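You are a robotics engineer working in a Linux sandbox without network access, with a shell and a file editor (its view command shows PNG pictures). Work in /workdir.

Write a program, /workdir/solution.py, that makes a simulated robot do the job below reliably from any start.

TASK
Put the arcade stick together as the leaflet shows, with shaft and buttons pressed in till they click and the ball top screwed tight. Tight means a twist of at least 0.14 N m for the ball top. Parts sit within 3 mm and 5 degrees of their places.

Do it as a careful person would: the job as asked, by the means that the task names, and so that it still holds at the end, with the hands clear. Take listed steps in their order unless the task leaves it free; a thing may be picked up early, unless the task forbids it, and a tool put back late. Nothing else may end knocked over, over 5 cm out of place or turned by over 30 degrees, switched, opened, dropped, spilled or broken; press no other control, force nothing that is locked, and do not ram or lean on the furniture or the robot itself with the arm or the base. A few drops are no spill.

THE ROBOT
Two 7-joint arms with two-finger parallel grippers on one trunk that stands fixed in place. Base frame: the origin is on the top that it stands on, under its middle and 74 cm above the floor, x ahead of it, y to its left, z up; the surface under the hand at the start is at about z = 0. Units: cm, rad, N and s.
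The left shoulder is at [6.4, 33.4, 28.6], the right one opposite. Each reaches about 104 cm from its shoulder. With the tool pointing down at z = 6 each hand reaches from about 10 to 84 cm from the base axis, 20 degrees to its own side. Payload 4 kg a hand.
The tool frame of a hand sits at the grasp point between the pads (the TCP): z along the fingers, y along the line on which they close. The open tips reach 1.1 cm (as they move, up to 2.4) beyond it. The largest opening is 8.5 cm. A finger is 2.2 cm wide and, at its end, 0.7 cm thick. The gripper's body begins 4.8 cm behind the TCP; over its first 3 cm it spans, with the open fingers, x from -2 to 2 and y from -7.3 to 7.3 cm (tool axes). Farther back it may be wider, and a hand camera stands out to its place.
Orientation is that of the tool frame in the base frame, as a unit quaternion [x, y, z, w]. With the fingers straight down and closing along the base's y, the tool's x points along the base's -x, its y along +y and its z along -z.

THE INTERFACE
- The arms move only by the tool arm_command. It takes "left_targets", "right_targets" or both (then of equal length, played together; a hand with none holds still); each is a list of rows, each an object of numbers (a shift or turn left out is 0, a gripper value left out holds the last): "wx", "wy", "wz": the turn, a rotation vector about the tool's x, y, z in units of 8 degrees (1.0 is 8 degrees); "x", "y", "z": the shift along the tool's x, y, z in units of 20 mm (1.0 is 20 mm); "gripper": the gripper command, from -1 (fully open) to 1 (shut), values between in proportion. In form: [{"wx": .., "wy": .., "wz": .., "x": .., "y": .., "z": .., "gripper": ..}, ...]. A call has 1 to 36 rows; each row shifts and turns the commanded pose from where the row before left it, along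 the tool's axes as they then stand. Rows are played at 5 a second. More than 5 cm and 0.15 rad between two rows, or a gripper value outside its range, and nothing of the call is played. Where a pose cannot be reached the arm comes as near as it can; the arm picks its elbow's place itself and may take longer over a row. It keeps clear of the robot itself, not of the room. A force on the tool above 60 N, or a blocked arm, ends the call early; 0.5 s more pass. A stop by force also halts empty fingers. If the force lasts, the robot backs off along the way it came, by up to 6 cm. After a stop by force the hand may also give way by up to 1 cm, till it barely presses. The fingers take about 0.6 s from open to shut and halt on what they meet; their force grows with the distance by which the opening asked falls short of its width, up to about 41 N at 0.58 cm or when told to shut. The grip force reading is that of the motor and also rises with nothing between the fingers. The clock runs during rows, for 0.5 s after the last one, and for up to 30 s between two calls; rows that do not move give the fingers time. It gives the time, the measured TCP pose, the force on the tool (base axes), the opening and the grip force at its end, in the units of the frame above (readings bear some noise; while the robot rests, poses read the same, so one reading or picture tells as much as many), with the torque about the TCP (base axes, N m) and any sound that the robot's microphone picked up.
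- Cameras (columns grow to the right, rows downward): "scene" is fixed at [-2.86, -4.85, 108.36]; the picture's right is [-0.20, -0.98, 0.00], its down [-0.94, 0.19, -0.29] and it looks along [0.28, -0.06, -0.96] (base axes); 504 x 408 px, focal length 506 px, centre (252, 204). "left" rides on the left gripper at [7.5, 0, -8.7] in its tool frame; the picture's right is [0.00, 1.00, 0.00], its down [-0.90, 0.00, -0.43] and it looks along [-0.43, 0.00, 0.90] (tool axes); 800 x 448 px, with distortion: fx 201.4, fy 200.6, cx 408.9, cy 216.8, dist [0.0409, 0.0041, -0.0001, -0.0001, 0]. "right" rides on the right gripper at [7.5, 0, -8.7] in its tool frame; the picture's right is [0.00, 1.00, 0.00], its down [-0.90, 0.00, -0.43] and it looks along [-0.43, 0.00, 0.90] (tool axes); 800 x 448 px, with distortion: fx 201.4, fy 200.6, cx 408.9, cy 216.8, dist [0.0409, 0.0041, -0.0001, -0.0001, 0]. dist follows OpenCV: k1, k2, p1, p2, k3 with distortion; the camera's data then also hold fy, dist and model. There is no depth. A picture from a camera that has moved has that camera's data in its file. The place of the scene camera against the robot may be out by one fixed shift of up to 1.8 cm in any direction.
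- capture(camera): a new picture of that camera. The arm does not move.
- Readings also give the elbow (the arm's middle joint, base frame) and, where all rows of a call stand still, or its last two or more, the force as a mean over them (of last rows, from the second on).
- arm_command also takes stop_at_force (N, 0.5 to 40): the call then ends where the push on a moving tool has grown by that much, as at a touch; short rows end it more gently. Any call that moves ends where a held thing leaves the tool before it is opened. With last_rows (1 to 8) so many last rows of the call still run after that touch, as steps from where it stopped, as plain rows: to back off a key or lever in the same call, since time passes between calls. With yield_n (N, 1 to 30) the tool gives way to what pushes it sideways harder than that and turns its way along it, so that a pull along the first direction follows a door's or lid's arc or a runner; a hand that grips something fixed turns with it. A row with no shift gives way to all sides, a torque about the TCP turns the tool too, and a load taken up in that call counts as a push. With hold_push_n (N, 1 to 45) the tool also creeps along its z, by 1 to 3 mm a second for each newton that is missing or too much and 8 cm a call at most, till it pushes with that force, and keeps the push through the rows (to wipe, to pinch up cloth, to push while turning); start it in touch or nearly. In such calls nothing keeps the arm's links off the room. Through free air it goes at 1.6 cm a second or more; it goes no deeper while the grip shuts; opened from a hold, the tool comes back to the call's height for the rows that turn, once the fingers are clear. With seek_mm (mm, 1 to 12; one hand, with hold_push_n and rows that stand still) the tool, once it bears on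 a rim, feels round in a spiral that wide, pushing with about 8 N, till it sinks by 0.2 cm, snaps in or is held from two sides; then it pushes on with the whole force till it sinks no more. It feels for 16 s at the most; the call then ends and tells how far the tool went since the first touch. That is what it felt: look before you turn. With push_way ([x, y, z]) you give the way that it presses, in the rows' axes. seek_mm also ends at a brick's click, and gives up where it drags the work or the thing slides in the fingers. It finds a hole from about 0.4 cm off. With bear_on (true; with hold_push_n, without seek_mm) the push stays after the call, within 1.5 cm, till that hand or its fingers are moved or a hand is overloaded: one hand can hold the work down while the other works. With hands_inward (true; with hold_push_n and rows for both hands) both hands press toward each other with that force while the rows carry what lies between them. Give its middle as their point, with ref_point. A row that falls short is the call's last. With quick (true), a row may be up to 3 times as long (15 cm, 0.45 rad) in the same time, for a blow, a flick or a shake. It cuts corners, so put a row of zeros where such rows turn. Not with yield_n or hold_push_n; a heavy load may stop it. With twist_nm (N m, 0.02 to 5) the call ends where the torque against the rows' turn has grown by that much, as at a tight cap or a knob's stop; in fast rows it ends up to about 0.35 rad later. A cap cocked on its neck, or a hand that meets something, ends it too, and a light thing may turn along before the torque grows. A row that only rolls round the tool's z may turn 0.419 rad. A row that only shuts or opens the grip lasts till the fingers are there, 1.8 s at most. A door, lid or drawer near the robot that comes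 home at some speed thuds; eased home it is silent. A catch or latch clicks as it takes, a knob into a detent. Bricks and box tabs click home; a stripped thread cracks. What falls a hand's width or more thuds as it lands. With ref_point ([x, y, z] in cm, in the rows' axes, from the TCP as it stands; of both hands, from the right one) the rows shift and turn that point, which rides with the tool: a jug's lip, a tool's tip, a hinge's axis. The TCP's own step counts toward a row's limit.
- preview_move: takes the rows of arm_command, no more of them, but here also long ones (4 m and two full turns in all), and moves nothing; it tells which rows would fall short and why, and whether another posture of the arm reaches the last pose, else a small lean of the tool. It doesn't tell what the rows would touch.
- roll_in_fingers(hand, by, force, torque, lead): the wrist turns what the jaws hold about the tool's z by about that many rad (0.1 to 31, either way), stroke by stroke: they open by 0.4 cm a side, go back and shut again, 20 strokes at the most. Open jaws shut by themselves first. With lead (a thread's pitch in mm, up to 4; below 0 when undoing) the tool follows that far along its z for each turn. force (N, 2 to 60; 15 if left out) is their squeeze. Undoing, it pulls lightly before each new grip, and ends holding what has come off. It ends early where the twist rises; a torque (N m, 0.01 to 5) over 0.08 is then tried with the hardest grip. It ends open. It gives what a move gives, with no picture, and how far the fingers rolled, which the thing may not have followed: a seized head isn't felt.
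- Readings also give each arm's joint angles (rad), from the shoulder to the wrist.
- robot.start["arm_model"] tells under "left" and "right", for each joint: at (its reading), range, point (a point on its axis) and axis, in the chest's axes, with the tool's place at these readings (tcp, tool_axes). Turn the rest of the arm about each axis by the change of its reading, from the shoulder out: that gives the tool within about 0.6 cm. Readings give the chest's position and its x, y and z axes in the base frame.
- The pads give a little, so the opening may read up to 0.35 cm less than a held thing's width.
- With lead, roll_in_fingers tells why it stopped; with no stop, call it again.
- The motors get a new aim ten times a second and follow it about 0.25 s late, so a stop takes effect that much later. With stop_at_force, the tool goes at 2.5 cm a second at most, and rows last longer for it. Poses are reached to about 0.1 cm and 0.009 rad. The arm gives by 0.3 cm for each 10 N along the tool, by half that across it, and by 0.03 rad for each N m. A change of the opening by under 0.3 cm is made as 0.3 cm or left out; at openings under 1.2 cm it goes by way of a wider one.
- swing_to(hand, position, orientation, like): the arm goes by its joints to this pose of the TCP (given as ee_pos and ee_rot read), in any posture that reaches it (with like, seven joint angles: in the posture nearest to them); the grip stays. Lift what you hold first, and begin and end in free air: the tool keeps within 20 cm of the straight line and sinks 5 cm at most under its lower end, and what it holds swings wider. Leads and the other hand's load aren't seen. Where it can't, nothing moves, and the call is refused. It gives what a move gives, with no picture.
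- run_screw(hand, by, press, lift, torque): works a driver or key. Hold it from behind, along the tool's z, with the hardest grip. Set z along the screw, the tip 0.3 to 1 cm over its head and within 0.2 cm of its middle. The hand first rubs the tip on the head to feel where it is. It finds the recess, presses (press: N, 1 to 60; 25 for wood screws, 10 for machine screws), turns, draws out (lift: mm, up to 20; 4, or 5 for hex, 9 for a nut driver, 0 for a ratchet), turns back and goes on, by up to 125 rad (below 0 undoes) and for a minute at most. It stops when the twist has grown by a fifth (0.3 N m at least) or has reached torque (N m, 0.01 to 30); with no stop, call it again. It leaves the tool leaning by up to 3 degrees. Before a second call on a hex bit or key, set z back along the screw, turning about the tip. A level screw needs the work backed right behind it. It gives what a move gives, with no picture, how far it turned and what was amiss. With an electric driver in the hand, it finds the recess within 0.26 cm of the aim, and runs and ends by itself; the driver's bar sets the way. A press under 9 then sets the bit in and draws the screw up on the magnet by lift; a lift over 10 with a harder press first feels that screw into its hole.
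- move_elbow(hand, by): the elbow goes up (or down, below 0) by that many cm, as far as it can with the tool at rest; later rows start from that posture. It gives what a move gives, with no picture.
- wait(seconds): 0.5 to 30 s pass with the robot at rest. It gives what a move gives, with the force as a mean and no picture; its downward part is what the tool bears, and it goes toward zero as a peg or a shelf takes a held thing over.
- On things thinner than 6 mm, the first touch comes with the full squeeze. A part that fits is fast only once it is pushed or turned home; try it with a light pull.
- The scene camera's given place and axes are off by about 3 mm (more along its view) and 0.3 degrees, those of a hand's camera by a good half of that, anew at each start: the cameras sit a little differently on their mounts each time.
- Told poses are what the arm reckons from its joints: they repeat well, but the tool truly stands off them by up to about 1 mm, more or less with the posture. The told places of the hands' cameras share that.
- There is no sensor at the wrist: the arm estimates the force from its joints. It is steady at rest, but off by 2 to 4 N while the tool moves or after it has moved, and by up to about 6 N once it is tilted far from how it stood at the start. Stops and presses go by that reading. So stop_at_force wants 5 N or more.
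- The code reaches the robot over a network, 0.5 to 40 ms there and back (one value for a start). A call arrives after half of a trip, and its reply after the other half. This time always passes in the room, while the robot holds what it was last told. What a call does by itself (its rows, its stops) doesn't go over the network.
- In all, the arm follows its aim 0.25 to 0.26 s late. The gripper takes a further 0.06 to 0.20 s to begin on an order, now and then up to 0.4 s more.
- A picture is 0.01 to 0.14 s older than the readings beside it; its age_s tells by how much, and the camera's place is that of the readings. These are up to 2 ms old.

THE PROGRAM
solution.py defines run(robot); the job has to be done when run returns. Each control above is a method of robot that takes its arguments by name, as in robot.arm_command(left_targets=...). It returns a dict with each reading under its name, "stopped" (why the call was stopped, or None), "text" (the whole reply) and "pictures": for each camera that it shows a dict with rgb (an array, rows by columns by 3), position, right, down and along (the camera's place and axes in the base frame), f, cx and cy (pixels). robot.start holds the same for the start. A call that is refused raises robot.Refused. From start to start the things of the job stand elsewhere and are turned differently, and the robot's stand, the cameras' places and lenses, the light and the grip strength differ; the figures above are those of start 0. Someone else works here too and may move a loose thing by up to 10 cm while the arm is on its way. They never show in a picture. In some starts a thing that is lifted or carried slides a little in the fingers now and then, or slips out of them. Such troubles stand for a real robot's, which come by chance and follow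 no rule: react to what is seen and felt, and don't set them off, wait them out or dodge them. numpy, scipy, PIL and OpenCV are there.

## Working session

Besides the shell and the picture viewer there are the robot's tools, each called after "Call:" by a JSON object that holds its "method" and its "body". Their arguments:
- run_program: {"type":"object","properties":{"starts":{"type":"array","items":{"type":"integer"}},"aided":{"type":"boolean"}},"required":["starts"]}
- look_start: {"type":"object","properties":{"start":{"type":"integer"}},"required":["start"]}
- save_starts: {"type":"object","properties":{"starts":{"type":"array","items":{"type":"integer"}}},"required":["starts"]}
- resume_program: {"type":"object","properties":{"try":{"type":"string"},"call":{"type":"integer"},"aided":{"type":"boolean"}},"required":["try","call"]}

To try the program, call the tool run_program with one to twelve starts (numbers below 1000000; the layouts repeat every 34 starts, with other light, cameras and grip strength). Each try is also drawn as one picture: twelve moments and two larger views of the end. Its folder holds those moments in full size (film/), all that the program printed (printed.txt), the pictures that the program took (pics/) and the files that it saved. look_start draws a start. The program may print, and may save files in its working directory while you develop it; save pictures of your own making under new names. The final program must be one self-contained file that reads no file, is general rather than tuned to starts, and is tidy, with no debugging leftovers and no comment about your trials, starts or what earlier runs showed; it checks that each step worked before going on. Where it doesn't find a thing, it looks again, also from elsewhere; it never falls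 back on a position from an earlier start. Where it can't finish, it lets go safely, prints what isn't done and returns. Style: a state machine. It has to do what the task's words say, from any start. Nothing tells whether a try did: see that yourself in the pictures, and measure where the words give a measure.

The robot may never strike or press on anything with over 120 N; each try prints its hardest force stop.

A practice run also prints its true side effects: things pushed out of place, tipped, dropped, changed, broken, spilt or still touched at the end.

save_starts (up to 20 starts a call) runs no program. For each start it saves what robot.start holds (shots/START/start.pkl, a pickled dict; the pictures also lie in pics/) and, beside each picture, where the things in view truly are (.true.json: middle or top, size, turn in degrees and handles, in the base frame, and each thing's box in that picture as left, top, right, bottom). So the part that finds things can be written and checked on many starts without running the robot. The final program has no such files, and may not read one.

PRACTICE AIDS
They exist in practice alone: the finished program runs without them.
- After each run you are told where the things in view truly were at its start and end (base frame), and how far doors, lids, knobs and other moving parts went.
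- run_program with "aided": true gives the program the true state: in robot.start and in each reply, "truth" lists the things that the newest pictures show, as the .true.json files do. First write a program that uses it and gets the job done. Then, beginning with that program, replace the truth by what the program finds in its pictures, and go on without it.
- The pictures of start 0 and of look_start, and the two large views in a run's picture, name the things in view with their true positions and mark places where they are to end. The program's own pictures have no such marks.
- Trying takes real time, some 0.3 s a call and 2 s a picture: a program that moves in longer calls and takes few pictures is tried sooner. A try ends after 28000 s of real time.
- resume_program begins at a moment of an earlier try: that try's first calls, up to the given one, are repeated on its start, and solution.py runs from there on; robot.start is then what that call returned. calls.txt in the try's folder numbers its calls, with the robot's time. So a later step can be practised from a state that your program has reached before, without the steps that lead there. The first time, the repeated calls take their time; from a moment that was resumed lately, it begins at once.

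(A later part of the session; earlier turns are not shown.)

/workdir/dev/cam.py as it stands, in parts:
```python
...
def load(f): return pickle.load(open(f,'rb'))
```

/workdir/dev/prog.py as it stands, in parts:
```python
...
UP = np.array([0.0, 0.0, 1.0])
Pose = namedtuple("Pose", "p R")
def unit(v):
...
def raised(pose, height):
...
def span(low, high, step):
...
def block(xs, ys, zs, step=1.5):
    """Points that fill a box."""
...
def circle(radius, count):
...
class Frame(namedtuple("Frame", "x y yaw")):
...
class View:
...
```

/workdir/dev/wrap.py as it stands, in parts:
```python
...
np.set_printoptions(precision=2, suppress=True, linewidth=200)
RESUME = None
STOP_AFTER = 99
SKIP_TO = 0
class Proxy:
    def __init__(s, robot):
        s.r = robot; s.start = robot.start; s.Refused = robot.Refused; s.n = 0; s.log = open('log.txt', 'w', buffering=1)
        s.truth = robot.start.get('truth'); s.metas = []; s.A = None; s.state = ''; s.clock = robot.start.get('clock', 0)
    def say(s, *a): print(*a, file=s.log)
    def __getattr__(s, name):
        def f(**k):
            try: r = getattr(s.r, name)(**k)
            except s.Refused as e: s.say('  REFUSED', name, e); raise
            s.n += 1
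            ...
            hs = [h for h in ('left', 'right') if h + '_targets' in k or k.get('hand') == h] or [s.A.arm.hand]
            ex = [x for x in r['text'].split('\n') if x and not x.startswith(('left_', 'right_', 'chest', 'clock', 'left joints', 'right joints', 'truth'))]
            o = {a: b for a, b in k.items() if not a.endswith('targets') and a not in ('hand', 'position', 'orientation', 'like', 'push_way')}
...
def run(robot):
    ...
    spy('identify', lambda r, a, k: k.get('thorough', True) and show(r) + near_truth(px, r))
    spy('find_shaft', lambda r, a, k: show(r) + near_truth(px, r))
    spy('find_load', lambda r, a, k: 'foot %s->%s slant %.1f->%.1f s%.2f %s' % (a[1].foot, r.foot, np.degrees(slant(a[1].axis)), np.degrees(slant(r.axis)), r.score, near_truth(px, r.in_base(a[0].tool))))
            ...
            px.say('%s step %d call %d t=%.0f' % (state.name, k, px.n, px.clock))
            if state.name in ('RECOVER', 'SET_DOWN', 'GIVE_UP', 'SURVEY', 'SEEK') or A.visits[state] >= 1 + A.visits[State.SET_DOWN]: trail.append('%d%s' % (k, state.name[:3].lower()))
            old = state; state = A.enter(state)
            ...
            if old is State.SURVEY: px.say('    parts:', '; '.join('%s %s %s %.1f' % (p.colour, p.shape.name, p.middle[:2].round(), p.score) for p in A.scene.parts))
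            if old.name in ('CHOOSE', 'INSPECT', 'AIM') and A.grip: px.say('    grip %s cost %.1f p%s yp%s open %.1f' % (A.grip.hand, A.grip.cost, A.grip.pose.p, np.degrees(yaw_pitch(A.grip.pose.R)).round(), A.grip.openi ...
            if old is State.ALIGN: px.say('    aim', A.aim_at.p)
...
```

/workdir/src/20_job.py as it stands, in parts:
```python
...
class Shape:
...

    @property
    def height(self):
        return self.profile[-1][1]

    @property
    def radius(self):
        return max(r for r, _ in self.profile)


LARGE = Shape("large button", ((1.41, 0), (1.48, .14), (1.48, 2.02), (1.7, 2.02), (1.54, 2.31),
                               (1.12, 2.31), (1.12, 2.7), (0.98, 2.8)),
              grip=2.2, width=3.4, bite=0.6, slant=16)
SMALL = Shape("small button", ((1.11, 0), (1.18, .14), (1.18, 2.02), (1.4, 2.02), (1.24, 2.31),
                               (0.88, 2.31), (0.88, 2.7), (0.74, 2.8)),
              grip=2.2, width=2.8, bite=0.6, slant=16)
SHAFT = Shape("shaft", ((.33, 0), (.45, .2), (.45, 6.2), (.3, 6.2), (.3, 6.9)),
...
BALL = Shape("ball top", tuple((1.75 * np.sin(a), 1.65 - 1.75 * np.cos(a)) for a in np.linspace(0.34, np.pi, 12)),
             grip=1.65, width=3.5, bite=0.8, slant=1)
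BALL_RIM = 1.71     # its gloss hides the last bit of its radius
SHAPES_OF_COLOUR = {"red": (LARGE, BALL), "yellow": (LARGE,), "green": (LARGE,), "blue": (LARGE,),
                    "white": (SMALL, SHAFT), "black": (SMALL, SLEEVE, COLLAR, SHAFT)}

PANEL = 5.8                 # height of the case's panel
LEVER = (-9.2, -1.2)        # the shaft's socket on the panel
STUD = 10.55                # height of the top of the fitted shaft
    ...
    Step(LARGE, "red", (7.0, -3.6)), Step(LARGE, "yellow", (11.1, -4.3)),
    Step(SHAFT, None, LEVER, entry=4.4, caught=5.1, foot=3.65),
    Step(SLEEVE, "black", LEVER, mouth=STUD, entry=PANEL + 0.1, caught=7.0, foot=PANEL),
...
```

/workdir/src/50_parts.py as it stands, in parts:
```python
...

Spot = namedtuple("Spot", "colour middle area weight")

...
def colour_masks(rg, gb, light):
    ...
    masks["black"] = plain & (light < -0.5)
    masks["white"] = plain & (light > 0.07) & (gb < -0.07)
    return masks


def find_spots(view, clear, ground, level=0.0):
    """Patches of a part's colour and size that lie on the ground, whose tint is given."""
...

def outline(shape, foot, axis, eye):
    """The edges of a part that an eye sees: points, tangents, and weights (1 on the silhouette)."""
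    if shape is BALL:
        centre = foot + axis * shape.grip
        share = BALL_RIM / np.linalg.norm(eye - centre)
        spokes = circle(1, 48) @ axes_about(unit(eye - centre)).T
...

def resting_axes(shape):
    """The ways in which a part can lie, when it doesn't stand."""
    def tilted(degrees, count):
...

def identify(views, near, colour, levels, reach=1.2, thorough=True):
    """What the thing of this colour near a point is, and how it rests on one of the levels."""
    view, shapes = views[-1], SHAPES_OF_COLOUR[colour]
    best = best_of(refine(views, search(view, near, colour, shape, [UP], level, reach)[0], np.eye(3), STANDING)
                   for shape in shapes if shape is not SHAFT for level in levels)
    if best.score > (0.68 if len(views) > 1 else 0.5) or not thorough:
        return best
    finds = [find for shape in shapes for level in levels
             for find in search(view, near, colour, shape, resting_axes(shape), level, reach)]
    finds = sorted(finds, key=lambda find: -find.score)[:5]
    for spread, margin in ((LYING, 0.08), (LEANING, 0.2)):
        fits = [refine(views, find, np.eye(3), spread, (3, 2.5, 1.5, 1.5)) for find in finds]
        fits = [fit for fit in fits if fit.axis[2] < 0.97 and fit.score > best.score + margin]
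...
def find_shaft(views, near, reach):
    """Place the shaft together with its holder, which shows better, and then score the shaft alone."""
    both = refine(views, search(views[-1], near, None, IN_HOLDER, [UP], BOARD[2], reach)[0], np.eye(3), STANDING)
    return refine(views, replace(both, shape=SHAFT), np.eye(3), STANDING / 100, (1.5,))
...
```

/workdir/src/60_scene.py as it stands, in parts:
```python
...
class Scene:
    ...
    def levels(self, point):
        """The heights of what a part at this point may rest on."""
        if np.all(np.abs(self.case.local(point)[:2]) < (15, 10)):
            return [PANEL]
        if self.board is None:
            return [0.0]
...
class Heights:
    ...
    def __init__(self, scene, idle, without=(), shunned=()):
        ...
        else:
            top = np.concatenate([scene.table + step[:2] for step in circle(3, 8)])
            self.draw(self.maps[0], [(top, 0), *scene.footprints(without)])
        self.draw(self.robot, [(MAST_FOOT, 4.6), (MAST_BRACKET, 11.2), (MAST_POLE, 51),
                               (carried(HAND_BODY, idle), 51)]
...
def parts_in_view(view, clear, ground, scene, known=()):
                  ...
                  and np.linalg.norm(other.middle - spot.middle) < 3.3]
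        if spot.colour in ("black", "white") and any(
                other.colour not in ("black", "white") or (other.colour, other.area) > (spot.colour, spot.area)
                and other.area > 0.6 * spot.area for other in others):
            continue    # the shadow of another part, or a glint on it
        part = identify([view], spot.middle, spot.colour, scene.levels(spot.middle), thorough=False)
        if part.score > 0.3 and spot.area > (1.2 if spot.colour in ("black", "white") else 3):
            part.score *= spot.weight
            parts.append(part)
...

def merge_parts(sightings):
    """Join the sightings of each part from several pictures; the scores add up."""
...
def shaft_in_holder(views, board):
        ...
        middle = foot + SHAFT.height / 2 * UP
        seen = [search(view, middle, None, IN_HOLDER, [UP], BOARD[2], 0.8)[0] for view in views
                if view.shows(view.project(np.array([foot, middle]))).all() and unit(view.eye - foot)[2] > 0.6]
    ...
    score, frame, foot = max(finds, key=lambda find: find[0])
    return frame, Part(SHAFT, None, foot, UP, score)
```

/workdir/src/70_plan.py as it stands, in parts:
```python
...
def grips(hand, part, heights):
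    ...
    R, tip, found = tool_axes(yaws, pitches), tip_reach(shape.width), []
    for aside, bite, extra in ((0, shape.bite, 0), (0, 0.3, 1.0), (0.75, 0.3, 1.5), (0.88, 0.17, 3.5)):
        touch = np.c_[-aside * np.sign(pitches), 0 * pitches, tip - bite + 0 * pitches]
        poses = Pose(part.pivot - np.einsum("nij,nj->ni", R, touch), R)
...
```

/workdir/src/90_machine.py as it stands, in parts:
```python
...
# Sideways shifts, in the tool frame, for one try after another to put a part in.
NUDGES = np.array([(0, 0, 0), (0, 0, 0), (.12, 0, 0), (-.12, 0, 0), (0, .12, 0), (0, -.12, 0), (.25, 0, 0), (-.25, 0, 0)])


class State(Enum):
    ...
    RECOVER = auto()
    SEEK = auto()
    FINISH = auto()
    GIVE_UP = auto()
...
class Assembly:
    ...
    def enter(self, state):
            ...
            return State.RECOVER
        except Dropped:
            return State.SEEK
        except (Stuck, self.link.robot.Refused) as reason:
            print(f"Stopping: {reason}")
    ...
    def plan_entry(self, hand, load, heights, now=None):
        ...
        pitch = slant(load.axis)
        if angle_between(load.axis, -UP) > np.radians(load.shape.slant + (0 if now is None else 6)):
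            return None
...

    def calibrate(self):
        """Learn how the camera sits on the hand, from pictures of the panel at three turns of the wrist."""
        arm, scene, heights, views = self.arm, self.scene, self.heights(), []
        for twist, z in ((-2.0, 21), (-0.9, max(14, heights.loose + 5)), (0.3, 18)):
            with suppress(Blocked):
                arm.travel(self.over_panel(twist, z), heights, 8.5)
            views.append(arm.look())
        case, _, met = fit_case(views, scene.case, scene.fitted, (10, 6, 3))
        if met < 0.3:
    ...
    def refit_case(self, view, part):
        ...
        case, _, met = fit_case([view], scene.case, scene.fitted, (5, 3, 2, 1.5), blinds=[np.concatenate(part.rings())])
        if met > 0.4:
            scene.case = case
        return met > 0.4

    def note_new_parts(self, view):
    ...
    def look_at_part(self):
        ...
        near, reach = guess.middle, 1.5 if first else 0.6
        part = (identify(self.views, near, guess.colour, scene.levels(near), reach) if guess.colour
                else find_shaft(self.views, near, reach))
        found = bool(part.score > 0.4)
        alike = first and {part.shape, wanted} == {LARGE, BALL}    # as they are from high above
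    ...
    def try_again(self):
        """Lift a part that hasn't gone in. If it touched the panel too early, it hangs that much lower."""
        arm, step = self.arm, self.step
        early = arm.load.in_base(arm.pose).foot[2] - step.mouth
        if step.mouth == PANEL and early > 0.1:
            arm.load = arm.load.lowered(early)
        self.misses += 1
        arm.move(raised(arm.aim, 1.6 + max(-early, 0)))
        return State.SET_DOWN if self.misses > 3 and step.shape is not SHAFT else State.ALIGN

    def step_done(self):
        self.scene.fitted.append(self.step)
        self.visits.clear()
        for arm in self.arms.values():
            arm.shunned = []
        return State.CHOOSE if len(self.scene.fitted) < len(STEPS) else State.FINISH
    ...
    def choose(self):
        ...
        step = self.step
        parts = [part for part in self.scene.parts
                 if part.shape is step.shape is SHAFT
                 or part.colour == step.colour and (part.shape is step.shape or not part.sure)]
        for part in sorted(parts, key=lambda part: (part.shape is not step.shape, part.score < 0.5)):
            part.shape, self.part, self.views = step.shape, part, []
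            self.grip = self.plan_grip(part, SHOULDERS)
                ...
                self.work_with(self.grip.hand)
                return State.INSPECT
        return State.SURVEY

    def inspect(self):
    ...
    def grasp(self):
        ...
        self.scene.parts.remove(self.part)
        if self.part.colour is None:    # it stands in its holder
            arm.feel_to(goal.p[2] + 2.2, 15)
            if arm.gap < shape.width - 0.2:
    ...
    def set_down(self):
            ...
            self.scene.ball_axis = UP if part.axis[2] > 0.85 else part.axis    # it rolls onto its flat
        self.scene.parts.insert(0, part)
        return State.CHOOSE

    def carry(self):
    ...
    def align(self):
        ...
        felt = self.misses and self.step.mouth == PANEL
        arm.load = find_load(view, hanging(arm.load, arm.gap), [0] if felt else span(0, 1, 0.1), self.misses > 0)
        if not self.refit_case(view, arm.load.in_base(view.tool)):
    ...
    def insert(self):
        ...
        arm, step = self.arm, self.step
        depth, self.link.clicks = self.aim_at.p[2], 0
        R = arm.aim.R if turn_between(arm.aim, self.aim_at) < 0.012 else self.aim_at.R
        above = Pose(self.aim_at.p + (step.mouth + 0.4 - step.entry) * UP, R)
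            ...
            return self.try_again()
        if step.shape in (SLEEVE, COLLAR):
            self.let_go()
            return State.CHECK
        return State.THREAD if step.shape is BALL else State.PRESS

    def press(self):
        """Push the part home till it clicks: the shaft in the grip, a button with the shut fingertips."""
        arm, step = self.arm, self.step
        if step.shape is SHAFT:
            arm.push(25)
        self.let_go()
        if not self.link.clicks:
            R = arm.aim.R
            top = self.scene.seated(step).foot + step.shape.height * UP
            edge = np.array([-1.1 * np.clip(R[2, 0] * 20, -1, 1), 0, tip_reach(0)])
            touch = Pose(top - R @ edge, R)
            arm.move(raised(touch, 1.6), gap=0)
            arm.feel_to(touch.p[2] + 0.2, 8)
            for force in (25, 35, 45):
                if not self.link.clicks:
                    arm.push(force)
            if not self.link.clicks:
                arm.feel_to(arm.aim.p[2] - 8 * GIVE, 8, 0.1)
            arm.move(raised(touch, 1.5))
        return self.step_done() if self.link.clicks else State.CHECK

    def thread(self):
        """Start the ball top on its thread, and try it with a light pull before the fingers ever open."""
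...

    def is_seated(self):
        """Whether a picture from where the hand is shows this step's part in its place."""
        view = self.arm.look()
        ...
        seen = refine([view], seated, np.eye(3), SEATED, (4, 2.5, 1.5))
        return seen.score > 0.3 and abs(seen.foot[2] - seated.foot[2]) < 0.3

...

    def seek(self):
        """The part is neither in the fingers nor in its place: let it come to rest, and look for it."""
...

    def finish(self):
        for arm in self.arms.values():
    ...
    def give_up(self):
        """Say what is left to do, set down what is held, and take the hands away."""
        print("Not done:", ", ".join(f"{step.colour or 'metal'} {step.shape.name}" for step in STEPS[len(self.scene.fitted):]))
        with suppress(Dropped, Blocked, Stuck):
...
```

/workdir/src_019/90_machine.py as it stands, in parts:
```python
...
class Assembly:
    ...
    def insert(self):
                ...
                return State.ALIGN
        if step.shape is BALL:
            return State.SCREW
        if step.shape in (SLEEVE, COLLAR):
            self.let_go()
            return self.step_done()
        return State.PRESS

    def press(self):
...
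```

View /workdir/m.png

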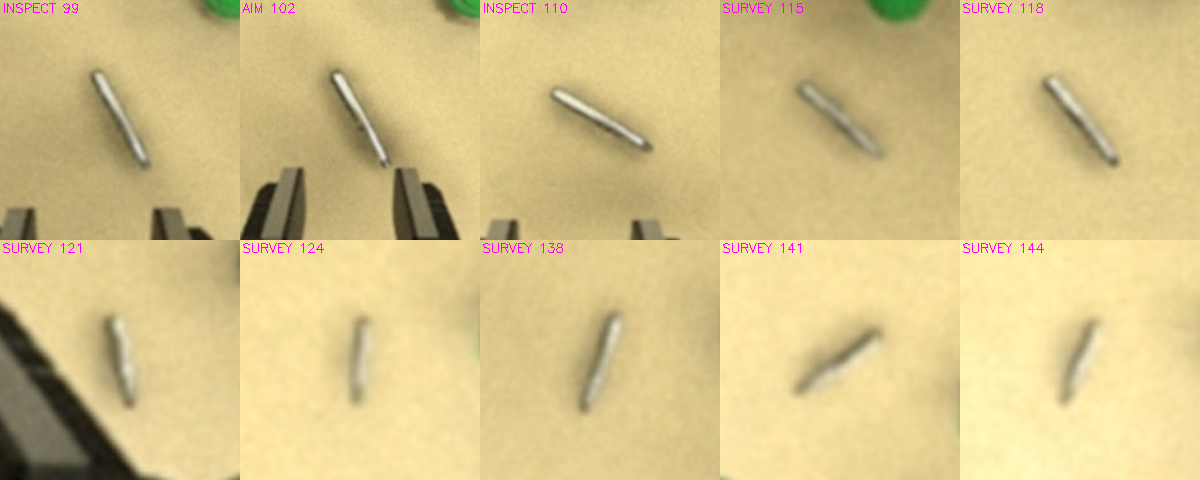

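```bash
cd /workdir; cp -r src src_022; python - <<'E'
def edit(p,*pairs):
    s=open(p).read()
    for a,b in pairs:
        assert s.count(a)==1,(p,a,s.count(a)); s=s.replace(a,b)
    open(p,'w').write(s)
edit('src/20_job.py',
 ("grip=2.2, width=3.4, bite=0.6,","grip=2.2, width=3.4, bite=1.15,"),
 ("grip=2.2, width=2.8, bite=0.6,","grip=2.2, width=2.8, bite=1.15,"),
 ("grip=1.65, width=3.5, bite=0.8,","grip=1.65, width=3.5, bite=1.15,"),
 ('''"white": (SMALL, SHAFT), "black": (SMALL, SLEEVE, COLLAR, SHAFT)}''','''"white": (SMALL,), "black": (SMALL, SLEEVE, COLLAR), "metal": (SHAFT,)}'''),
 ("Step(SHAFT, None, LEVER","Step(SHAFT, \"metal\", LEVER"),
 ('''    @property
    def pivot(self):''','''    @property
    def in_holder(self):
        """The shaft can stand nowhere else."""
        return self.shape is SHAFT and self.axis[2] > 0.99 and abs(self.foot[2] - BOARD[2]) < 0.3

    @property
    def on_panel(self):
        return self.middle[2] > PANEL - 0.8

    @property
    def pivot(self):'''))
s=open('src/50_parts.py').read()
a=s.index('def find_spots'); b=s.index('def outline')
s=s[:a]+'''def against_ground(view, ground, like_ground, level):
    """A picture's tints, taken against a ground whose brightness may change from place to place."""
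    tint, width = tints(view.image), int(9 * view.focal[0] / (view.eye[2] - level)) | 1
    grey = np.where(like_ground, tint[..., 2], ground[2])
    around = cv2.medianBlur(np.uint8(grey * 44), min(width, 99)) / 44 + 0.01
    return tint[..., 0] - ground[0], tint[..., 1] - ground[1], tint[..., 2] - around


def patches(view, mask, colour, level, thinnest):
    """The patches of a mask that have the size of a part of this colour."""
    mask = cv2.morphologyEx(np.uint8(mask), cv2.MORPH_OPEN, np.ones((thinnest, thinnest), np.uint8))
    mask = cv2.morphologyEx(mask, cv2.MORPH_CLOSE, np.ones((3, 3), np.uint8))
    for contour in cv2.findContours(mask, cv2.RETR_EXTERNAL, cv2.CHAIN_APPROX_NONE)[0]:
        if len(contour) < 10:
            continue
        rim = view.on_level(cv2.convexHull(contour)[:, 0], level + (0.45 if colour == "metal" else 1.6))
        middle = (rim.min(0) + rim.max(0)) / 2
        steep = unit(view.eye - middle)[2]
        area = cv2.contourArea(rim[:, :2].astype(np.float32)) * steep
        length = 2 * np.linalg.norm(rim - middle, axis=1).max()
        if steep > 0.55 and 0.9 < area < 17 and length < 8.5 and (colour != "metal" or length > max(5, 0.7 * area)):
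            yield Spot(colour, middle, area, length, steep ** 2)


def find_spots(view, clear, ground):
    """Patches of a part's colour and size that lie by themselves on the table, whose tint is given."""
    tint = tints(view.image) - ground
    like_ground = (np.abs(tint[..., 0] - 0.06) < 0.17) & (np.abs(tint[..., 1] - 0.08) < 0.24) & (tint[..., 2] > -1) & clear
    spots = []
    for colour, mask in colour_masks(*against_ground(view, ground, like_ground, 0)).items():
        for spot in patches(view, mask & clear, colour, 0, 2):
            ring = view.project(spot.middle + circle(spot.length / 2 + 1.0, 32))
            shown = view.shows(ring, clear)
            if shown.sum() >= 8 and view.shows(ring, like_ground).sum() > 0.7 * shown.sum():
                spots.append(spot._replace(weight=spot.weight * shown.mean()))
    return spots


'''+s[b:]
open('src/50_parts.py','w').write(s)
edit('src/50_parts.py',
 ('"colour middle area weight"','"colour middle area length weight"'),
 ('''    masks["white"] = plain & (light > 0.07) & (gb < -0.07)
''','''    masks["white"] = plain & (light > 0.07) & (gb < -0.07)
    masks["metal"] = plain & ((gb < -0.1) | (light < -0.25))
'''),
 ('''def resting_axes(shape):
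    """The ways in which a part can lie, when it doesn't stand."""''','''def resting_axes(shape, level):
    """The ways in which a part can lie on a level, when it doesn't stand."""'''),
 ('''    if shape is BALL:
        return []
''','''    if level in SUNK:
        return tilted(20, 8) + tilted(40, 14) + tilted(60, 16) + tilted(150, 10) + [-UP]
    if shape is BALL:
        return []
'''),
 ('''def identify(views, near, colour, levels, reach=1.2, thorough=True):
    """What the thing of this colour near a point is, and how it rests on one of the levels."""
    view, shapes = views[-1], SHAPES_OF_COLOUR[colour]
    best = best_of(refine(views, search(view, near, colour, shape, [UP], level, reach)[0], np.eye(3), STANDING)
                   for shape in shapes if shape is not SHAFT for level in levels)
    if best.score > (0.68 if len(views) > 1 else 0.5) or not thorough:
        return best
    finds = [find for shape in shapes for level in levels
             for find in search(view, near, colour, shape, resting_axes(shape), level, reach)]
    finds = sorted(finds, key=lambda find: -find.score)[:5]
    for spread, margin in ((LYING, 0.08), (LEANING, 0.2)):
''','''def identify(views, near, colour, shapes, levels, reach=1.2, thorough=True):
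    """Which of some shapes the thing near a point has, and how it rests on one of the levels."""
    view = views[-1]
    best = best_of(refine(views, search(view, near, colour, shape, [UP], level, reach)[0], np.eye(3), STANDING)
                   for shape in shapes for level in levels)
    if best.shape is SHAFT:     # it can only lie
        best.score = 0
    elif best.score > (0.68 if len(views) > 1 else 0.6) or not thorough:
        return best
    finds = [find for shape in shapes for level in levels
             for find in search(view, near, colour, shape, resting_axes(shape, level), level, reach)]
    finds = sorted(finds, key=lambda find: -find.score)[:6]
    for spread, margin in ((LYING, 0.08), (LEANING, 0.04 if SUNK[0] in levels else 0.2)):
'''),
 ('search(views[-1], near, None, IN_HOLDER','search(views[-1], near, "metal", IN_HOLDER'))
edit('src/20_job.py',("LEVER = (-9.2, -1.2) ","SUNK = (5.0, 4.3)           # how low a button may reach that lies askew in a hole\nLEVER = (-9.2, -1.2) "))
edit('src/60_scene.py',
 ('''        if np.all(np.abs(self.case.local(point)[:2]) < (15, 10)):
            return [PANEL]
''','''        local = self.case.local(point)[:2]
        if np.all(np.abs(local) < (15, 10)):
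            by_hole = any(np.hypot(*(local - step.place)) < 2.5 for step in HOLES if step not in self.fitted)
            return [PANEL, *SUNK] if by_hole else [PANEL]
'''),
 ('''            top = np.concatenate([scene.table + step[:2] for step in circle(3, 8)])
            self.draw(self.maps[0], [(top, 0), *scene.footprints(without)])
''','''            self.draw(self.maps[0], [(scene.table, 0), *scene.footprints(without)])
'''),
 ('''        part = identify([view], spot.middle, spot.colour, scene.levels(spot.middle), thorough=False)
        if part.score > 0.3 and spot.area > (1.2 if spot.colour in ("black", "white") else 3):
''','''        shapes, levels = SHAPES_OF_COLOUR[spot.colour], scene.levels(spot.middle)
        part = identify([view], spot.middle, spot.colour, shapes, levels, thorough=False)
        if part.score > 0.3 and spot.area > (1.2 if spot.colour in PLAIN else 3):
'''),
 ('''        if spot.colour in ("black", "white") and any(
                other.colour not in ("black", "white") or (other.colour, other.area) > (spot.colour, spot.area)
                and other.area > 0.6 * spot.area for other in others):
''','''        if spot.colour in PLAIN and any(
                other.colour not in PLAIN or other.area > 0.6 * spot.area
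                and (PLAIN.index(other.colour), other.area) > (PLAIN.index(spot.colour), spot.area) for other in others):
'''),
 ("Part(SHAFT, None, foot, UP, score)",'Part(SHAFT, "metal", foot, UP, score)'),
 ("search(view, middle, None, IN_HOLDER",'search(view, middle, "metal", IN_HOLDER'),
 ('''def merge_parts(''','''def strays_in_view(view, scene, step):
    """Spots on the panel that may be a step's part, which has fallen there."""
    case = scene.case
    panel = view.clear & view.mask([case.world(block((-14.2, 14.2), (-9.2, 9.2), (PANEL, PANEL), 2))], 0)
    panel &= ~view.mask([np.concatenate(scene.seated(done).rings()[-6:]) for done in scene.fitted], 2)
    holes = view.mask([case.world(circle(radius, 16) + (*hole.place, PANEL))
                       for hole, radius in [*HOLES.items(), (STEPS[-1], 1.2)]], 2)
    if not (panel & ~holes).any():
        return []
    rg, gb, light = against_ground(view, np.median(tints(view.image)[panel & ~holes], 0), panel & ~holes, PANEL)
    plain = (np.abs(rg) < 0.25) & (np.abs(gb) < 0.3)
    masks = colour_masks(rg, gb, light) | {"green": rg < -0.8, "white": plain & (light > 0.13), "black": ~holes & (light < -0.6),
                                           "metal": plain & ~holes & (np.abs(light) > 0.2)}
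    thinnest = 2 if step.shape is SHAFT else round(0.5 * view.scale(case.world((0, 0, PANEL))))
    return [spot for spot in patches(view, masks[step.colour] & panel, step.colour, PANEL - 0.5, thinnest) if spot.area > 1.8]


def merge_parts('''))
edit('src/20_job.py',('''"metal": (SHAFT,)}
''','''"metal": (SHAFT,)}
PLAIN = ("black", "white", "metal")     # a spot of one of these may be a shade or glint of one that comes later
'''))
edit('src/70_plan.py',
 ('''    for aside, bite, extra in ((0, shape.bite, 0), (0, 0.3, 1.0), (0.75, 0.3, 1.5), (0.88, 0.17, 3.5)):
''','''    for aside, bite, extra in ((0, shape.bite, 0), (0, 0.8, 1.0), (0, 0.55, 1.6), (0, 0.3, 2.2),
                               (0.75, 0.3, 2.7), (0.88, 0.17, 4.5)):
        if bite > shape.bite:
            continue
'''))
edit('src/90_machine.py',
 ("    SEEK = auto()\n","    LOST = auto()\n    SEEK = auto()\n"),
 ('''        except Dropped:
            return State.SEEK
''','''        except Dropped:
            return State.LOST
'''),
 ("(0 if now is None else 6)","(0 if now is None else 3)"),
 ('''    def calibrate(self):
        """Learn how the camera sits on the hand, from pictures of the panel at three turns of the wrist."""
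        arm, scene, heights, views = self.arm, self.scene, self.heights(), []
        for twist, z in ((-2.0, 21), (-0.9, max(14, heights.loose + 5)), (0.3, 18)):
            with suppress(Blocked):
                arm.travel(self.over_panel(twist, z), heights, 8.5)
            views.append(arm.look())
''','''    def panel_views(self):
        """Pictures of the panel at three turns of the wrist."""
        heights, views = self.heights(), []
        for twist, z in ((-2.0, 21), (-0.9, max(14, heights.loose + 5)), (0.3, 18)):
            with suppress(Blocked):
                self.arm.travel(self.over_panel(twist, z), heights, 8.5)
            views.append(self.arm.look())
        return views

    def calibrate(self):
        """Learn how the camera sits on the hand."""
        arm, scene, views = self.arm, self.scene, self.panel_views()
'''),
 ('''        if met > 0.4:
            scene.case = case
        return met > 0.4
''','''        found = met > (0.65 if self.visits[State.ALIGN] < 2 else 0.4)
        if found:
            scene.case = case
        return found
'''),
 ('''        part = (identify(self.views, near, guess.colour, scene.levels(near), reach) if guess.colour
                else find_shaft(self.views, near, reach))
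''','''        shapes = [wanted] if guess.on_panel else SHAPES_OF_COLOUR[guess.colour]
        part = (find_shaft(self.views, near, reach) if guess.in_holder
                else identify(self.views, near, guess.colour, shapes, scene.levels(near), reach))
'''),
 ('''        """Lift a part that hasn't gone in. If it touched the panel too early, it hangs that much lower."""
        arm, step = self.arm, self.step
        early = arm.load.in_base(arm.pose).foot[2] - step.mouth
        if step.mouth == PANEL and early > 0.1:
            arm.load = arm.load.lowered(early)
        self.misses += 1
        arm.move(raised(arm.aim, 1.6 + max(-early, 0)))
        return State.SET_DOWN if self.misses > 3 and step.shape is not SHAFT else State.ALIGN
''','''        """Lift a part that hasn't gone in. If it touched early, it hangs that much lower or something is in the way."""
        arm, step = self.arm, self.step
        early = arm.load.in_base(arm.pose).foot[2] - step.mouth
        self.misses += 1
        if step in HOLES and early > (arm.load.pivot - tip_reach(arm.gap) * UP) @ arm.load.axis + 0.5:
            self.misses += MOST_MISSES
        elif step.mouth == PANEL and early > 0.1:
            arm.load = arm.load.lowered(early)
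        arm.move(raised(arm.aim, 1.6 + max(-early, 0)))
        return State.SET_DOWN if self.misses > MOST_MISSES and step.shape is not SHAFT else State.ALIGN
'''),
 ('''(-.25, 0, 0)])
''','''(-.25, 0, 0)])
MOST_MISSES = 3     # after more, the part is set down and the panel is looked over
'''),
 ('''        self.visits.clear()
''','''        self.visits.clear()
        self.link.clicks = 0
'''),
 ('''        parts = [part for part in self.scene.parts
                 if part.shape is step.shape is SHAFT
                 or part.colour == step.colour and (part.shape is step.shape or not part.sure)]
        for part in sorted(parts, key=lambda part: (part.shape is not step.shape, part.score < 0.5)):
''','''        parts = [part for part in self.scene.parts if part.colour == step.colour and (part.shape is step.shape or not part.sure)]
        for part in sorted(parts, key=lambda part: (not part.on_panel, part.shape is not step.shape, part.score < 0.5)):
'''),
 ('''                return State.INSPECT
        return State.SURVEY
''','''                return State.INSPECT
        return State.SEEK if self.visits[State.SURVEY] > 2 * self.visits[State.SEEK] + 1 else State.SURVEY
'''),
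 ("        if self.part.colour is None:    # it stands in its holder\n","        if self.part.in_holder:\n"),
 ('''        self.scene.parts.insert(0, part)
        return State.CHOOSE
''','''        self.scene.parts.insert(0, part)
        return State.SEEK if self.misses > MOST_MISSES else State.CHOOSE
'''),
 ("span(0, 1, 0.1), self.misses > 0)","span(0, 1.4, 0.1), self.misses > 0)"),
 ('''        depth, self.link.clicks = self.aim_at.p[2], 0
''','''        depth = self.aim_at.p[2]
'''),
 ('''        if step.shape in (SLEEVE, COLLAR):
            self.let_go()
            return State.CHECK
        return State.THREAD if step.shape is BALL else State.PRESS
''','''        if step.shape is BALL:
            return State.THREAD
        if step.shape is SHAFT:
            arm.push(25)
        self.let_go()
        return State.CHECK if step.shape in (SLEEVE, COLLAR) else State.PRESS
'''),
 ('''    def is_seated(self):
        """Whether a picture from where the hand is shows this step's part in its place."""''','''    def is_seated(self, proud=0.3):
        """Whether a picture from where the hand is shows this step's part in its place, or at most so much higher."""'''),
 ("return seen.score > 0.3 and abs(seen.foot[2] - seated.foot[2]) < 0.3","return seen.score > 0.35 and -0.3 < seen.foot[2] - seated.foot[2] < proud"),
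 ('''f"{step.colour or 'metal'} {step.shape.name}"''','''f"{step.colour} {step.shape.name}"'''))
s=open('src/90_machine.py').read()
a=s.index('    def press(self):'); b=s.index('    def thread(self):')
s=s[:a]+'''    def press(self):
        """Push the part with the shut fingertips till it clicks, provided that it stands as high as it should."""
        arm, step, R = self.arm, self.step, self.arm.aim.R
        if self.link.clicks:
            return self.step_done()
        top = self.scene.seated(step).foot + step.shape.height * UP
        edge = np.array([-1.1 * np.clip(R[2, 0] * 20, -1, 1), 0, tip_reach(0)])
        touch = Pose(top - R @ edge, R)
        arm.move(raised(touch, 2.2), gap=0)
        arm.feel_to(touch.p[2] + 0.2, 8)
        for force in (25, 35, 45):
            if not self.link.clicks and abs(arm.pose.p[2] - touch.p[2]) < 0.9:
                arm.push(force)
        proud = arm.pose.p[2] - touch.p[2]
        arm.move(raised(touch, 1.5 + max(proud, 0)))
        if self.link.clicks:
            return self.step_done()
        return State.CHECK if abs(proud) < 0.5 else State.SEEK

'''+s[b:]
a=s.index('    def seek(self):'); b=s.index('    def finish(self):')
s=s[:a]+'''    def lost(self):
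        """The part has left the fingers: let it come to rest. From right over its place, it may have fallen in."""
        arm, step = self.arm, self.step
        off_place = np.linalg.norm((arm.load.in_base(arm.pose).foot - self.scene.entry(step))[:2])
        arm.load = None
        self.link.call("wait", seconds=1.5)
        if off_place < 1 and step.shape is not BALL:
            arm.move(raised(arm.aim, 2), gap=7)
            if self.is_seated(0.8):
                return State.CHECK if step.shape in (SLEEVE, COLLAR) else State.PRESS
        return State.SEEK

    def seek(self):
        """Look whether this step's part lies astray on the panel; if not, look over the table."""
        arm, scene, step = self.arm, self.scene, self.step
        if step.shape is BALL:
            scene.ball_axis = None
        arm.feel_to(max(arm.aim.p[2] + 1, 16), 30)
        views = self.panel_views()
        scene.case = find_case(views, scene.fitted) or scene.case
        spots = [spot for view in views for spot in strays_in_view(view, scene, step)]
        sightings = [Part(step.shape, step.colour, spot.middle - step.shape.height / 2 * UP, UP, spot.weight) for spot in spots]
        strays = [part for part in merge_parts(sightings) if part.score > 0.6]
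        scene.parts = strays + [part for part in scene.parts if not part.on_panel]
        return State.CHOOSE if strays else State.SURVEY

'''+s[b:]
open('src/90_machine.py','w').write(s)
E
sed -n '/^def find_case/,/^def [a-z_]*leaflet/p' src/40_fixed.py | head -30; grep -n "colour" dev/mock.py dev/t19.py | head -20; sed -n 1,111p dev/mock.py | grep -n "identify\|find_shaft\|def \|strays" | cut -c1-150
```

```text
def find_case(views, fitted):
    """Seek the panel's pattern of holes in each picture till its edges bear a find out."""
    points = plan_points(2, PANEL)
    finds = []
    for view in views:
        pixels = view.project(points)
        shown = view.shows(pixels).astype(np.float32)
        plan = np.log(view.sample(view.image, pixels).min(2) + 25)
        around = cv2.blur(plan * shown, (25, 25)) / (cv2.blur(shown, (25, 25)) + 1e-3)
        plan = np.clip(plan - around, -0.5, 0.25) * shown
        finds.append((*best_match(plan, panel_pattern, 18, 2, np.radians(np.arange(0, 360, 5))), view))
        if finds[-1][0] > 0.42:
            break
    for _, case, view in sorted(finds, key=lambda find: -find[0]):
        case, _, met = fit_case([view], case, fitted, (4, 3, 2))
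        if met > 0.6:
            return case
    return None


def leaflet_face(u, w):
dev/mock.py:40:                if np.linalg.norm((p.foot-seat)[:2])<.3 and p.axis[2]>.99: assert p.shape is st.shape and st.colour in (None,p.colour); s.fixed.append(p)
dev/mock.py:79:        sc.parts=[replace(p,sure=False) if p.shape is SHAFT else Part(p.shape,p.colour,p.middle*(1,1,0)+UP*s.level(p.foot),UP,.8) for p in s.parts]; return sc
dev/mock.py:81:    def identify(views,near,colour,levels,reach=1.2,thorough=True,**k):
dev/mock.py:82:        c=[p for p in M.parts if p.colour==colour and np.linalg.norm((p.middle-near)[:2])<reach+.8]
dev/mock.py:83:        if not c: return Part(SHAPES_OF_COLOUR.get(colour,[SHAFT])[0],colour,near*(1,1,0),UP,.1)
dev/t19.py:12:    extra=[(p.colour,p.middle.round()[:2].tolist(),round(p.score,1)) for p in sc.parts if p.colour and not any(np.linalg.norm((p.middle-t['centre'])[:2])<1.5 for t in loose)]
dev/t19.py:13:    s=[p for p in sc.parts if p.colour is None]
8:    def __init__(s,r,pdrop=0,seed=0):
25:    def reply(s,**k):
29:    def level(s,p): return PANEL if np.all(np.abs(s.case.local(p)[:2])<(15,10)) else 1. if np.all(np.abs(s.board.local(p)[:2])<BOARD[:2]) else 0.
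30:    def settle(s,p):
35:    def grip(s,h,g):
48:    def arm_command(s,left_targets=(),right_targets=(),stop_at_force=None,hold_push_n=None,**k):
65:    def swing_to(s,hand,position,orientation,like): s.t+=4; s.pose[hand]=Pose(np.array(position),Rotation.from_quat(orientation).as_matrix()); retu
66:    def preview_move(s,**k): return dict(text='')
67:    def wait(s,seconds): return s.reply()
68:    def move_elbow(s,hand,by): return s.reply()
69:    def roll_in_fingers(s,hand,**k):
74:    def capture(s,camera):
77:    def scene(s,sc=None):
80:def patch(M):
81:    def identify(views,near,colour,levels,reach=1.2,thorough=True,**k):
85:    def find_hole(views,ball):
87:    def find_load(view,load,*a):
89:    prog.identify=identify; prog.find_shaft=lambda views,near,reach:identify(views,near,None,[],reach); prog.find_hole=find_hole; prog.find_load=fi
98:def one(r,pdrop=0,seed=0,verbose=False):
```

```bash
cd /workdir/dev; sed -n '8,14p;29,34p;48,64p;80,97p' mock.py | cut -c1-230; cat t19.py
```

```text
    def __init__(s,r,pdrop=0,seed=0):
        s.rng=np.random.default_rng(seed+r); s.pdrop=pdrop; s.t=0; s.drops=[]; T=things(r); s.parts=[]; s.fixed=[]; s.worst=0
        cols={LARGE:list(s.rng.permutation(['red','yellow','green','blue']*2)),SMALL:list(s.rng.permutation(['white','black']))}
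        fr=lambda t,d=0:Frame(t['centre'][0],t['centre'][1],np.radians(t['yaw']+d))
        for t in T:
            k=t['name'].split()[0]
            if k in NAMES:
    def level(s,p): return PANEL if np.all(np.abs(s.case.local(p)[:2])<(15,10)) else 1. if np.all(np.abs(s.board.local(p)[:2])<BOARD[:2]) else 0.
    def settle(s,p):
        t=np.degrees(angle_between(p.axis,UP)); S=p.shape
        to={LARGE:0 if t<42 else 83 if t<140 else 180,SMALL:0 if t<36 else 83 if t<145 else 180,SHAFT:0 if t<5 else 90,SLEEVE:0 if t<19 else 90 if t<161 else 180,COLLAR:0 if t<79 else 145 if t<130 else 180,BALL:0 if t<17 else t}[S
        h=unit(p.axis*(1,1,0)); ax=UP if to==0 else h*np.sin(np.radians(to))+UP*np.cos(np.radians(to)); p=p.turned_to(ax)
        return replace(p,foot=p.foot*(1,1,0)+UP*(s.level(p.foot)+sag(S,ax)))
    def arm_command(s,left_targets=(),right_targets=(),stop_at_force=None,hold_push_n=None,**k):
        assert 0<max(len(left_targets),len(right_targets))<=36; s.t+=.5+.2*max(len(left_targets),len(right_targets))
        for h,rows in (('left',left_targets),('right',right_targets)):
            if stop_at_force==6 and rows and rows[0]['z']<0 and s.held[h] is not None and s.held[h].in_base(s.pose[h]).axis[2]>.99: return s.reply(stopped='force')
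            for r in rows:
                d=np.array([r.get(k,0) for k in ROW_KEYS]); P=s.pose[h]; assert all(type(v) is float for v in r.values()),r
                assert np.linalg.norm(d[:3])*2<=5 and np.linalg.norm(d[3:])*np.radians(8)<=.15,d
                s.pose[h]=Pose(P.p+P.R@d[:3]*2,P.R@turn(d[3:]*np.radians(8))); s.worst=max(s.worst,strain(h,s.pose[h],3.1))
                if 'gripper' in r: s.grip(h,(1-r['gripper'])*4.25)
                if s.held[h] is not None and s.pose[h].p[2]>8 and len(rows)>6 and not stop_at_force and s.rng.random()<s.pdrop/15:
                    p=s.held[h].in_base(s.pose[h]); s.held[h]=None; s.gap[h]=0
                    for _ in range(99):
                        q=s.settle(replace(p,foot=p.foot+s.rng.normal(0,3,3),axis=unit(s.rng.normal(0,1,3)+.5*UP))); sc=s.scene(); 
                        H=Heights(sc,Pose(np.array([47.,-99,99]),tool_axes(0.)))
                        if H.room(np.concatenate(q.rings())[None],0.2)[0]>-.25: break
                    s.parts.append(q); s.drops.append('%s@%.0f/%.0f'%(q.shape.name.split()[0],np.degrees(angle_between(q.axis,UP)),s.level(q.foot))); return s.reply(stopped='left')
        return s.reply(heard='snap' if hold_push_n else None)
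def patch(M):
    def identify(views,near,colour,levels,reach=1.2,thorough=True,**k):
        c=[p for p in M.parts if p.colour==colour and np.linalg.norm((p.middle-near)[:2])<reach+.8]
        if not c: return Part(SHAPES_OF_COLOUR.get(colour,[SHAFT])[0],colour,near*(1,1,0),UP,.1)
        M.last=c[0]; return replace(c[0].turned_to(UP) if c[0].shape is BALL else c[0],score=.8)
    def find_hole(views,ball):
        return -M.last.axis if any(-M.last.axis@unit(v.eye-ball.pivot)>.5 for v in views) else None
    def find_load(view,load,*a):
        p=M.held[M.cam]; return replace(p.turned_to(load.axis) if p.shape is BALL else p,score=.8)
    prog.identify=identify; prog.find_shaft=lambda views,near,reach:identify(views,near,None,[],reach); prog.find_hole=find_hole; prog.find_load=find_load
    prog.fit_case=lambda views,case,fitted,reaches,mount=None,blinds=():(M.case,mount,.9)
    prog.refine=lambda views,part,*a:replace(part,score=.8*any(p.shape is part.shape for p in M.fixed))
    prog.parts_in_view=lambda *a,**k:[]
    prog.Scene.survey=lambda sc,views,*a:(M.scene(sc),[np.zeros(3)]*2)[1]
    for f in EXTRA: f(M)
EXTRA=[]
try: exec(open('/workdir/dev/mock_extra.py').read())
except FileNotFoundError: pass
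from off import *
from multiprocessing import Pool
def one(run):
    r=int(run.split('start')[1])
    if run.startswith('014'): vs=survey(r); views=([v for v in vs[1::2]],[v for v in vs[0::2]])
    else:
        ms=metas(run)[:8]; views=tuple([mview(run,m) for m in ms if m['hand']==h] for h in ('left','right'))
    sc=Scene(); sc.survey(views); T=things(r%34)
    b=[t for t in T if 'board' in t['name']][0]; sh=[t for t in T if 'lever' in t['name']][0]
    loose=[t for t in T if t['name'].split()[0] in ('large','small','shaft','dust','ball')]
    miss=[t['name'] for t in loose if not any(np.linalg.norm((p.middle-t['centre'])[:2])<1.5 for p in sc.parts)]
    extra=[(p.colour,p.middle.round()[:2].tolist(),round(p.score,1)) for p in sc.parts if p.colour and not any(np.linalg.norm((p.middle-t['centre'])[:2])<1.5 for t in loose)]
    s=[p for p in sc.parts if p.colour is None]
    return '%s shaft %s s%.2f miss %s extra %s'%(run,s and '%.1f'%np.linalg.norm((s[0].middle-sh['centre'])[:2]),s[0].score if s else 0,miss,extra)
if __name__=='__main__':
    runs=sorted(r.split('/')[-1] for p in sys.argv[1:] for r in glob.glob('/workdir/runs/%s_*'%p))
    for o in map(one,runs): print(o)
```

```bash
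cd /workdir/dev; grep -n "None" mock.py | sed -n 1,12p | cut -c1-170 | grep -n "cols\|NAMES\|colour\|Part(" ; sed -n 15,18p mock.py | cut -c1-260; python - <<'E'
def edit(p,*pairs):
    s=open(p).read()
    for a,b in pairs:
        assert s.count(a)==1,(p,a,s.count(a)); s=s.replace(a,b)
    open(p,'w').write(s)
edit('mock.py',("def identify(views,near,colour,levels,reach","def identify(views,near,colour,shapes,levels,reach"),
 ("identify(views,near,None,[],reach)","identify(views,near,'metal',[],[],reach)"),
 ("    prog.parts_in_view=","    prog.find_case=lambda *a:M.case; prog.strays_in_view=lambda view,sc,step:[Spot(p.colour,p.middle,5,3,1.) for p in M.parts if p.middle[2]>5]\n    prog.parts_in_view="),
 ("for p in s.parts]; return sc","for p in s.parts if p.middle[2]<5]; return sc"))
edit('t19.py',("if p.colour and not any","if not p.in_holder and not any"),("if p.colour is None]","if p.in_holder]"))
edit('wrap.py',("SKIP_TO = 0\n","SKIP_TO = 0\nDROP = 0.0\nLATE = 0.5\n"),
 ("            try: r = getattr(s.r, name)(**k)\n","""            if name == 'arm_command' and DROP and s.state in ('CARRY', 'SET_DOWN') and s.A.arm.load is not None and len(k) == 1 and len(s.dropped) < 8:
                rows = list(k.values())[0]; step = len(s.A.scene.fitted)
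                if 8 < len(rows) < 32 and s.dropped.count(step) < 1 and s.rng.random() < DROP:
                    at = len(rows) - int(s.rng.integers(1, 6)) if s.rng.random() < LATE else int(s.rng.integers(2, len(rows) - 1))
                    rows += [{'x': 0.0} for _ in range(5)]; rows[at]['gripper'] = float(1 - (s.A.arm.gap + 0.9) / 4.25); rows[at + 3]['gripper'] = 1.0
                    s.dropped.append(step); s.say('  INJECT row %d of %d' % (at, len(rows) - 5))
            try: r = getattr(s.r, name)(**k)
"""),
 ("s.truth = robot.start.get('truth');","s.dropped = []; s.rng = np.random.default_rng(int(abs(sum(robot.start['left_ee_pos'])) * 1000) + SEED); s.truth = robot.start.get('truth');"),
 ("RESUME = None\n","RESUME = None\nSEED = 0\n"),
 ("'SURVEY', 'SEEK')","'SURVEY', 'SEEK', 'LOST')"),
 ("    spy('find_shaft'","    spy('strays_in_view', lambda r, a, k: str([(s.middle.round(1).tolist(), round(float(s.area), 1)) for s in r]) if r else '')\n    spy('find_shaft'"),
 ("if old.name in ('CHOOSE', 'INSPECT', 'AIM') and A.grip:","if old.name in ('CHOOSE', 'INSPECT', 'AIM') and A.grip and state.name in ('INSPECT', 'AIM', 'GRASP'):"),
 ("if x and not x.startswith(('left_',","if x and not x.startswith(('stops so far', 'left_',"))
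E
```

```text
1:15:                S=NAMES[k]; c=cols[S].pop() if S in cols else {SHAFT:None,BALL:'red'}.get(S,'black'); a=np.radians(t['tilt']); y=np.radians(t['yaw'])
6:40:                if np.linalg.norm((p.foot-seat)[:2])<.3 and p.axis[2]>.99: assert p.shape is st.shape and st.colour in (None,p.colour); s.fixed.append(p)
                S=NAMES[k]; c=cols[S].pop() if S in cols else {SHAFT:None,BALL:'red'}.get(S,'black'); a=np.radians(t['tilt']); y=np.radians(t['yaw'])
                ax=np.array([np.sin(a)*np.cos(y),np.sin(a)*np.sin(y),np.cos(a)]) if a>.1 else UP
                s.parts.append(Part(S,c and str(c),np.array(t['centre'])-ax*S.height/2,ax,.8))
            elif 'case' in t['name']: s.case=fr(t)
```

```bash
cd /workdir/dev; sed -i "s/{SHAFT:None,BALL:'red'}/{SHAFT:'metal',BALL:'red'}/" mock.py; python mock.py 0 0 7 13 17 23 2>&1 | tail; python mock.py 0.4 1 3 5 6 8 9 2>&1 | tail -12 | cut -c1-330; python t19.py 014 022 | cut -c1-200
```

```text
0 OK  14 t378 strain 0.99 cpu 23 [] 0sur 3set 
7 OK  14 t389 strain 0.99 cpu 19 [] 0sur 5set 
13 OK  14 t410 strain 0.98 cpu 24 [] 0sur 13set 13set 
17 OK  14 t466 strain 1.00 cpu 23 [] 0sur 0set 4set 6set 8set 12set 
23 OK  14 t421 strain 0.99 cpu 24 [] 0sur 2set 11set 
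1 BAD 6 t466 strain 0.94 cpu 19 ['large@0/0', 'large@83/0', 'large@180/0'] 0sur 4set 4see 4sur 4see 4sur 4set 4see 4sur 4set 4set 6sur 6sur 6see 6sur 6sur 6see 6sur 6sur 6see 6sur 6giv Stopping: too many tries to survey
Not done: green large button, blue
3 BAD 11 t750 strain 1.07 cpu 36 ['small@0/0', 'large@0/6', 'sleeve@90/6'] 0sur 1see 1sur 7see 8set 11see 11rec 11rec 11rec 11rec 11rec 11rec 11rec 11rec 11rec 11rec 11rec 11rec 11rec 11rec 11rec 11rec 11rec 11rec 11rec 11rec Stopping: too many tries to choose
Not done: black sleeve, black dust
5 BAD 1 t759 strain 0.99 cpu 55 ['small@83/6', 'small@83/6', 'small@83/0', 'small@83/0', 'small@0/0', 'small@83/6', 'large@83/6', 'large@83/0', 'large@180/0', 'large@83/0', 'large@83/6', 'large@83/0', 'large@83/0', 'large@83/0', 'large@83/6', 'large@0/0'] 0sur 1see 1set 1see 1set 1see 1sur 1set 1see 1sur 1set 1see 1sur 3see 3set
Not done: green large button, blue
6 BAD 4 t627 strain 0.98 cpu 50 ['small@83/6', 'small@0/0', 'large@180/6'] 0sur 0see 0set 0see 0sur 2set 9set 11see 11rec 11see 11rec 11see 11rec 11see 11giv Stopping: too many tries to choose
Not done: black sleeve, black dust
8 OK  14 t705 strain 1.05 cpu 36 ['small@83/0', 'large@83/0', 'large@83/0', 'large@83/0', 'large@83/0', 'dust@0/0'] 0sur 1see 1sur 1set 4see 4sur 5see 5sur 6set 7set 7see 7sur 7set 7see 7sur 7set 12set 12see 12sur 
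9 BAD 13 t1060 strain 1.01 cpu 61 ['small@83/0', 'small@83/0', 'small@83/0', 'small@83/0', 'large@83/6', 'large@0/0', 'shaft@90/6', 'ball@108/0', 'ball@85/0', 'ball@149/0', 'ball@25/0', 'ball@27/0', 'ball@84/0', 'ball@102/0'] 0sur 0see 0sur 0set 1see 1sur 1set 1see 1sur 1set 1see 1sur 1set 8see 8set 8see 8sur 10see 10set 13see 1
Not done: red ball top
014_start1 shaft 0.3 s0.46 miss [] extra [('metal', [37.0, 9.0], np.float64(0.4))]
014_start13 shaft 0.5 s0.40 miss [] extra [('metal', [38.0, 33.0], np.float64(0.9))]
014_start14 shaft 0.2 s0.37 miss [] extra [('metal', [39.0, 23.0], np.float64(0.4))]
014_start17 shaft 0.5 s0.33 miss [] extra []
014_start19 shaft 0.5 s0.41 miss [] extra [('metal', [36.0, 10.0], np.float64(0.5)), ('metal', [45.0, 22.0], np.float64(0.7))]
014_start2 shaft 0.4 s0.38 miss [] extra [('metal', [34.0, 20.0], np.float64(0.5)), ('metal', [37.0, 37.0], np.float64(0.5)), ('metal', [40.0, 37.0], np.float64(0.4))]
014_start22 shaft 0.6 s0.36 miss [] extra [('metal', [31.0, 34.0], np.float64(0.9))]
014_start23 shaft 0.1 s0.35 miss [] extra [('metal', [33.0, 22.0], np.float64(0.7)), ('metal', [42.0, 34.0], np.float64(0.5))]
014_start24 shaft 0.3 s0.32 miss [] extra [('metal', [30.0, 15.0], np.float64(0.8)), ('metal', [34.0, 31.0], np.float64(0.9))]
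014_start31 shaft 0.1 s0.37 miss [] extra []
014_start4 shaft 0.4 s0.41 miss [] extra [('metal', [27.0, 32.0], np.float64(0.7)), ('metal', [38.0, 42.0], np.float64(0.8))]
014_start7 shaft 0.5 s0.44 miss [] extra []
022_start12 shaft 0.1 s0.48 miss [] extra [('metal', [45.0, 14.0], np.float64(0.8)), ('metal', [26.0, 6.0], np.float64(0.5)), ('metal', [54.0, 29.0], np.float64(0.4)), ('metal', [4.0, 38.0], np.float6
022_start13 shaft 0.4 s0.41 miss [] extra [('metal', [38.0, 33.0], np.float64(0.9)), ('metal', [4.0, -38.0], np.float64(0.4))]
022_start14 shaft 0.6 s0.42 miss [] extra [('metal', [39.0, 23.0], np.float64(0.5))]
022_start15 shaft 0.1 s0.37 miss [] extra [('metal', [43.0, 45.0], np.float64(0.5)), ('metal', [33.0, 38.0], np.float64(0.5)), ('metal', [5.0, 38.0], np.float64(0.4))]
022_start16 shaft 0.1 s0.46 miss [] extra []
022_start17 shaft 0.5 s0.27 miss [] extra []
022_start18 shaft 0.8 s0.45 miss [] extra [('metal', [46.0, 22.0], np.float64(0.7))]
022_start2 shaft 0.4 s0.40 miss [] extra [('metal', [29.0, 29.0], np.float64(0.5)), ('metal', [34.0, 20.0], np.float64(0.5)), ('metal', [37.0, 37.0], np.float64(0.5)), ('metal', [40.0, 37.0], np.float
022_start23 shaft 0.3 s0.37 miss [] extra [('metal', [42.0, 33.0], np.float64(0.4))]
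022_start3 shaft 0.3 s0.37 miss [] extra []
022_start4 shaft 0.4 s0.39 miss [] extra [('metal', [38.0, 42.0], np.float64(0.9))]
022_start7 shaft 0.5 s0.42 miss [] extra [('black', [27.0, -22.0], np.float64(0.4))]
```

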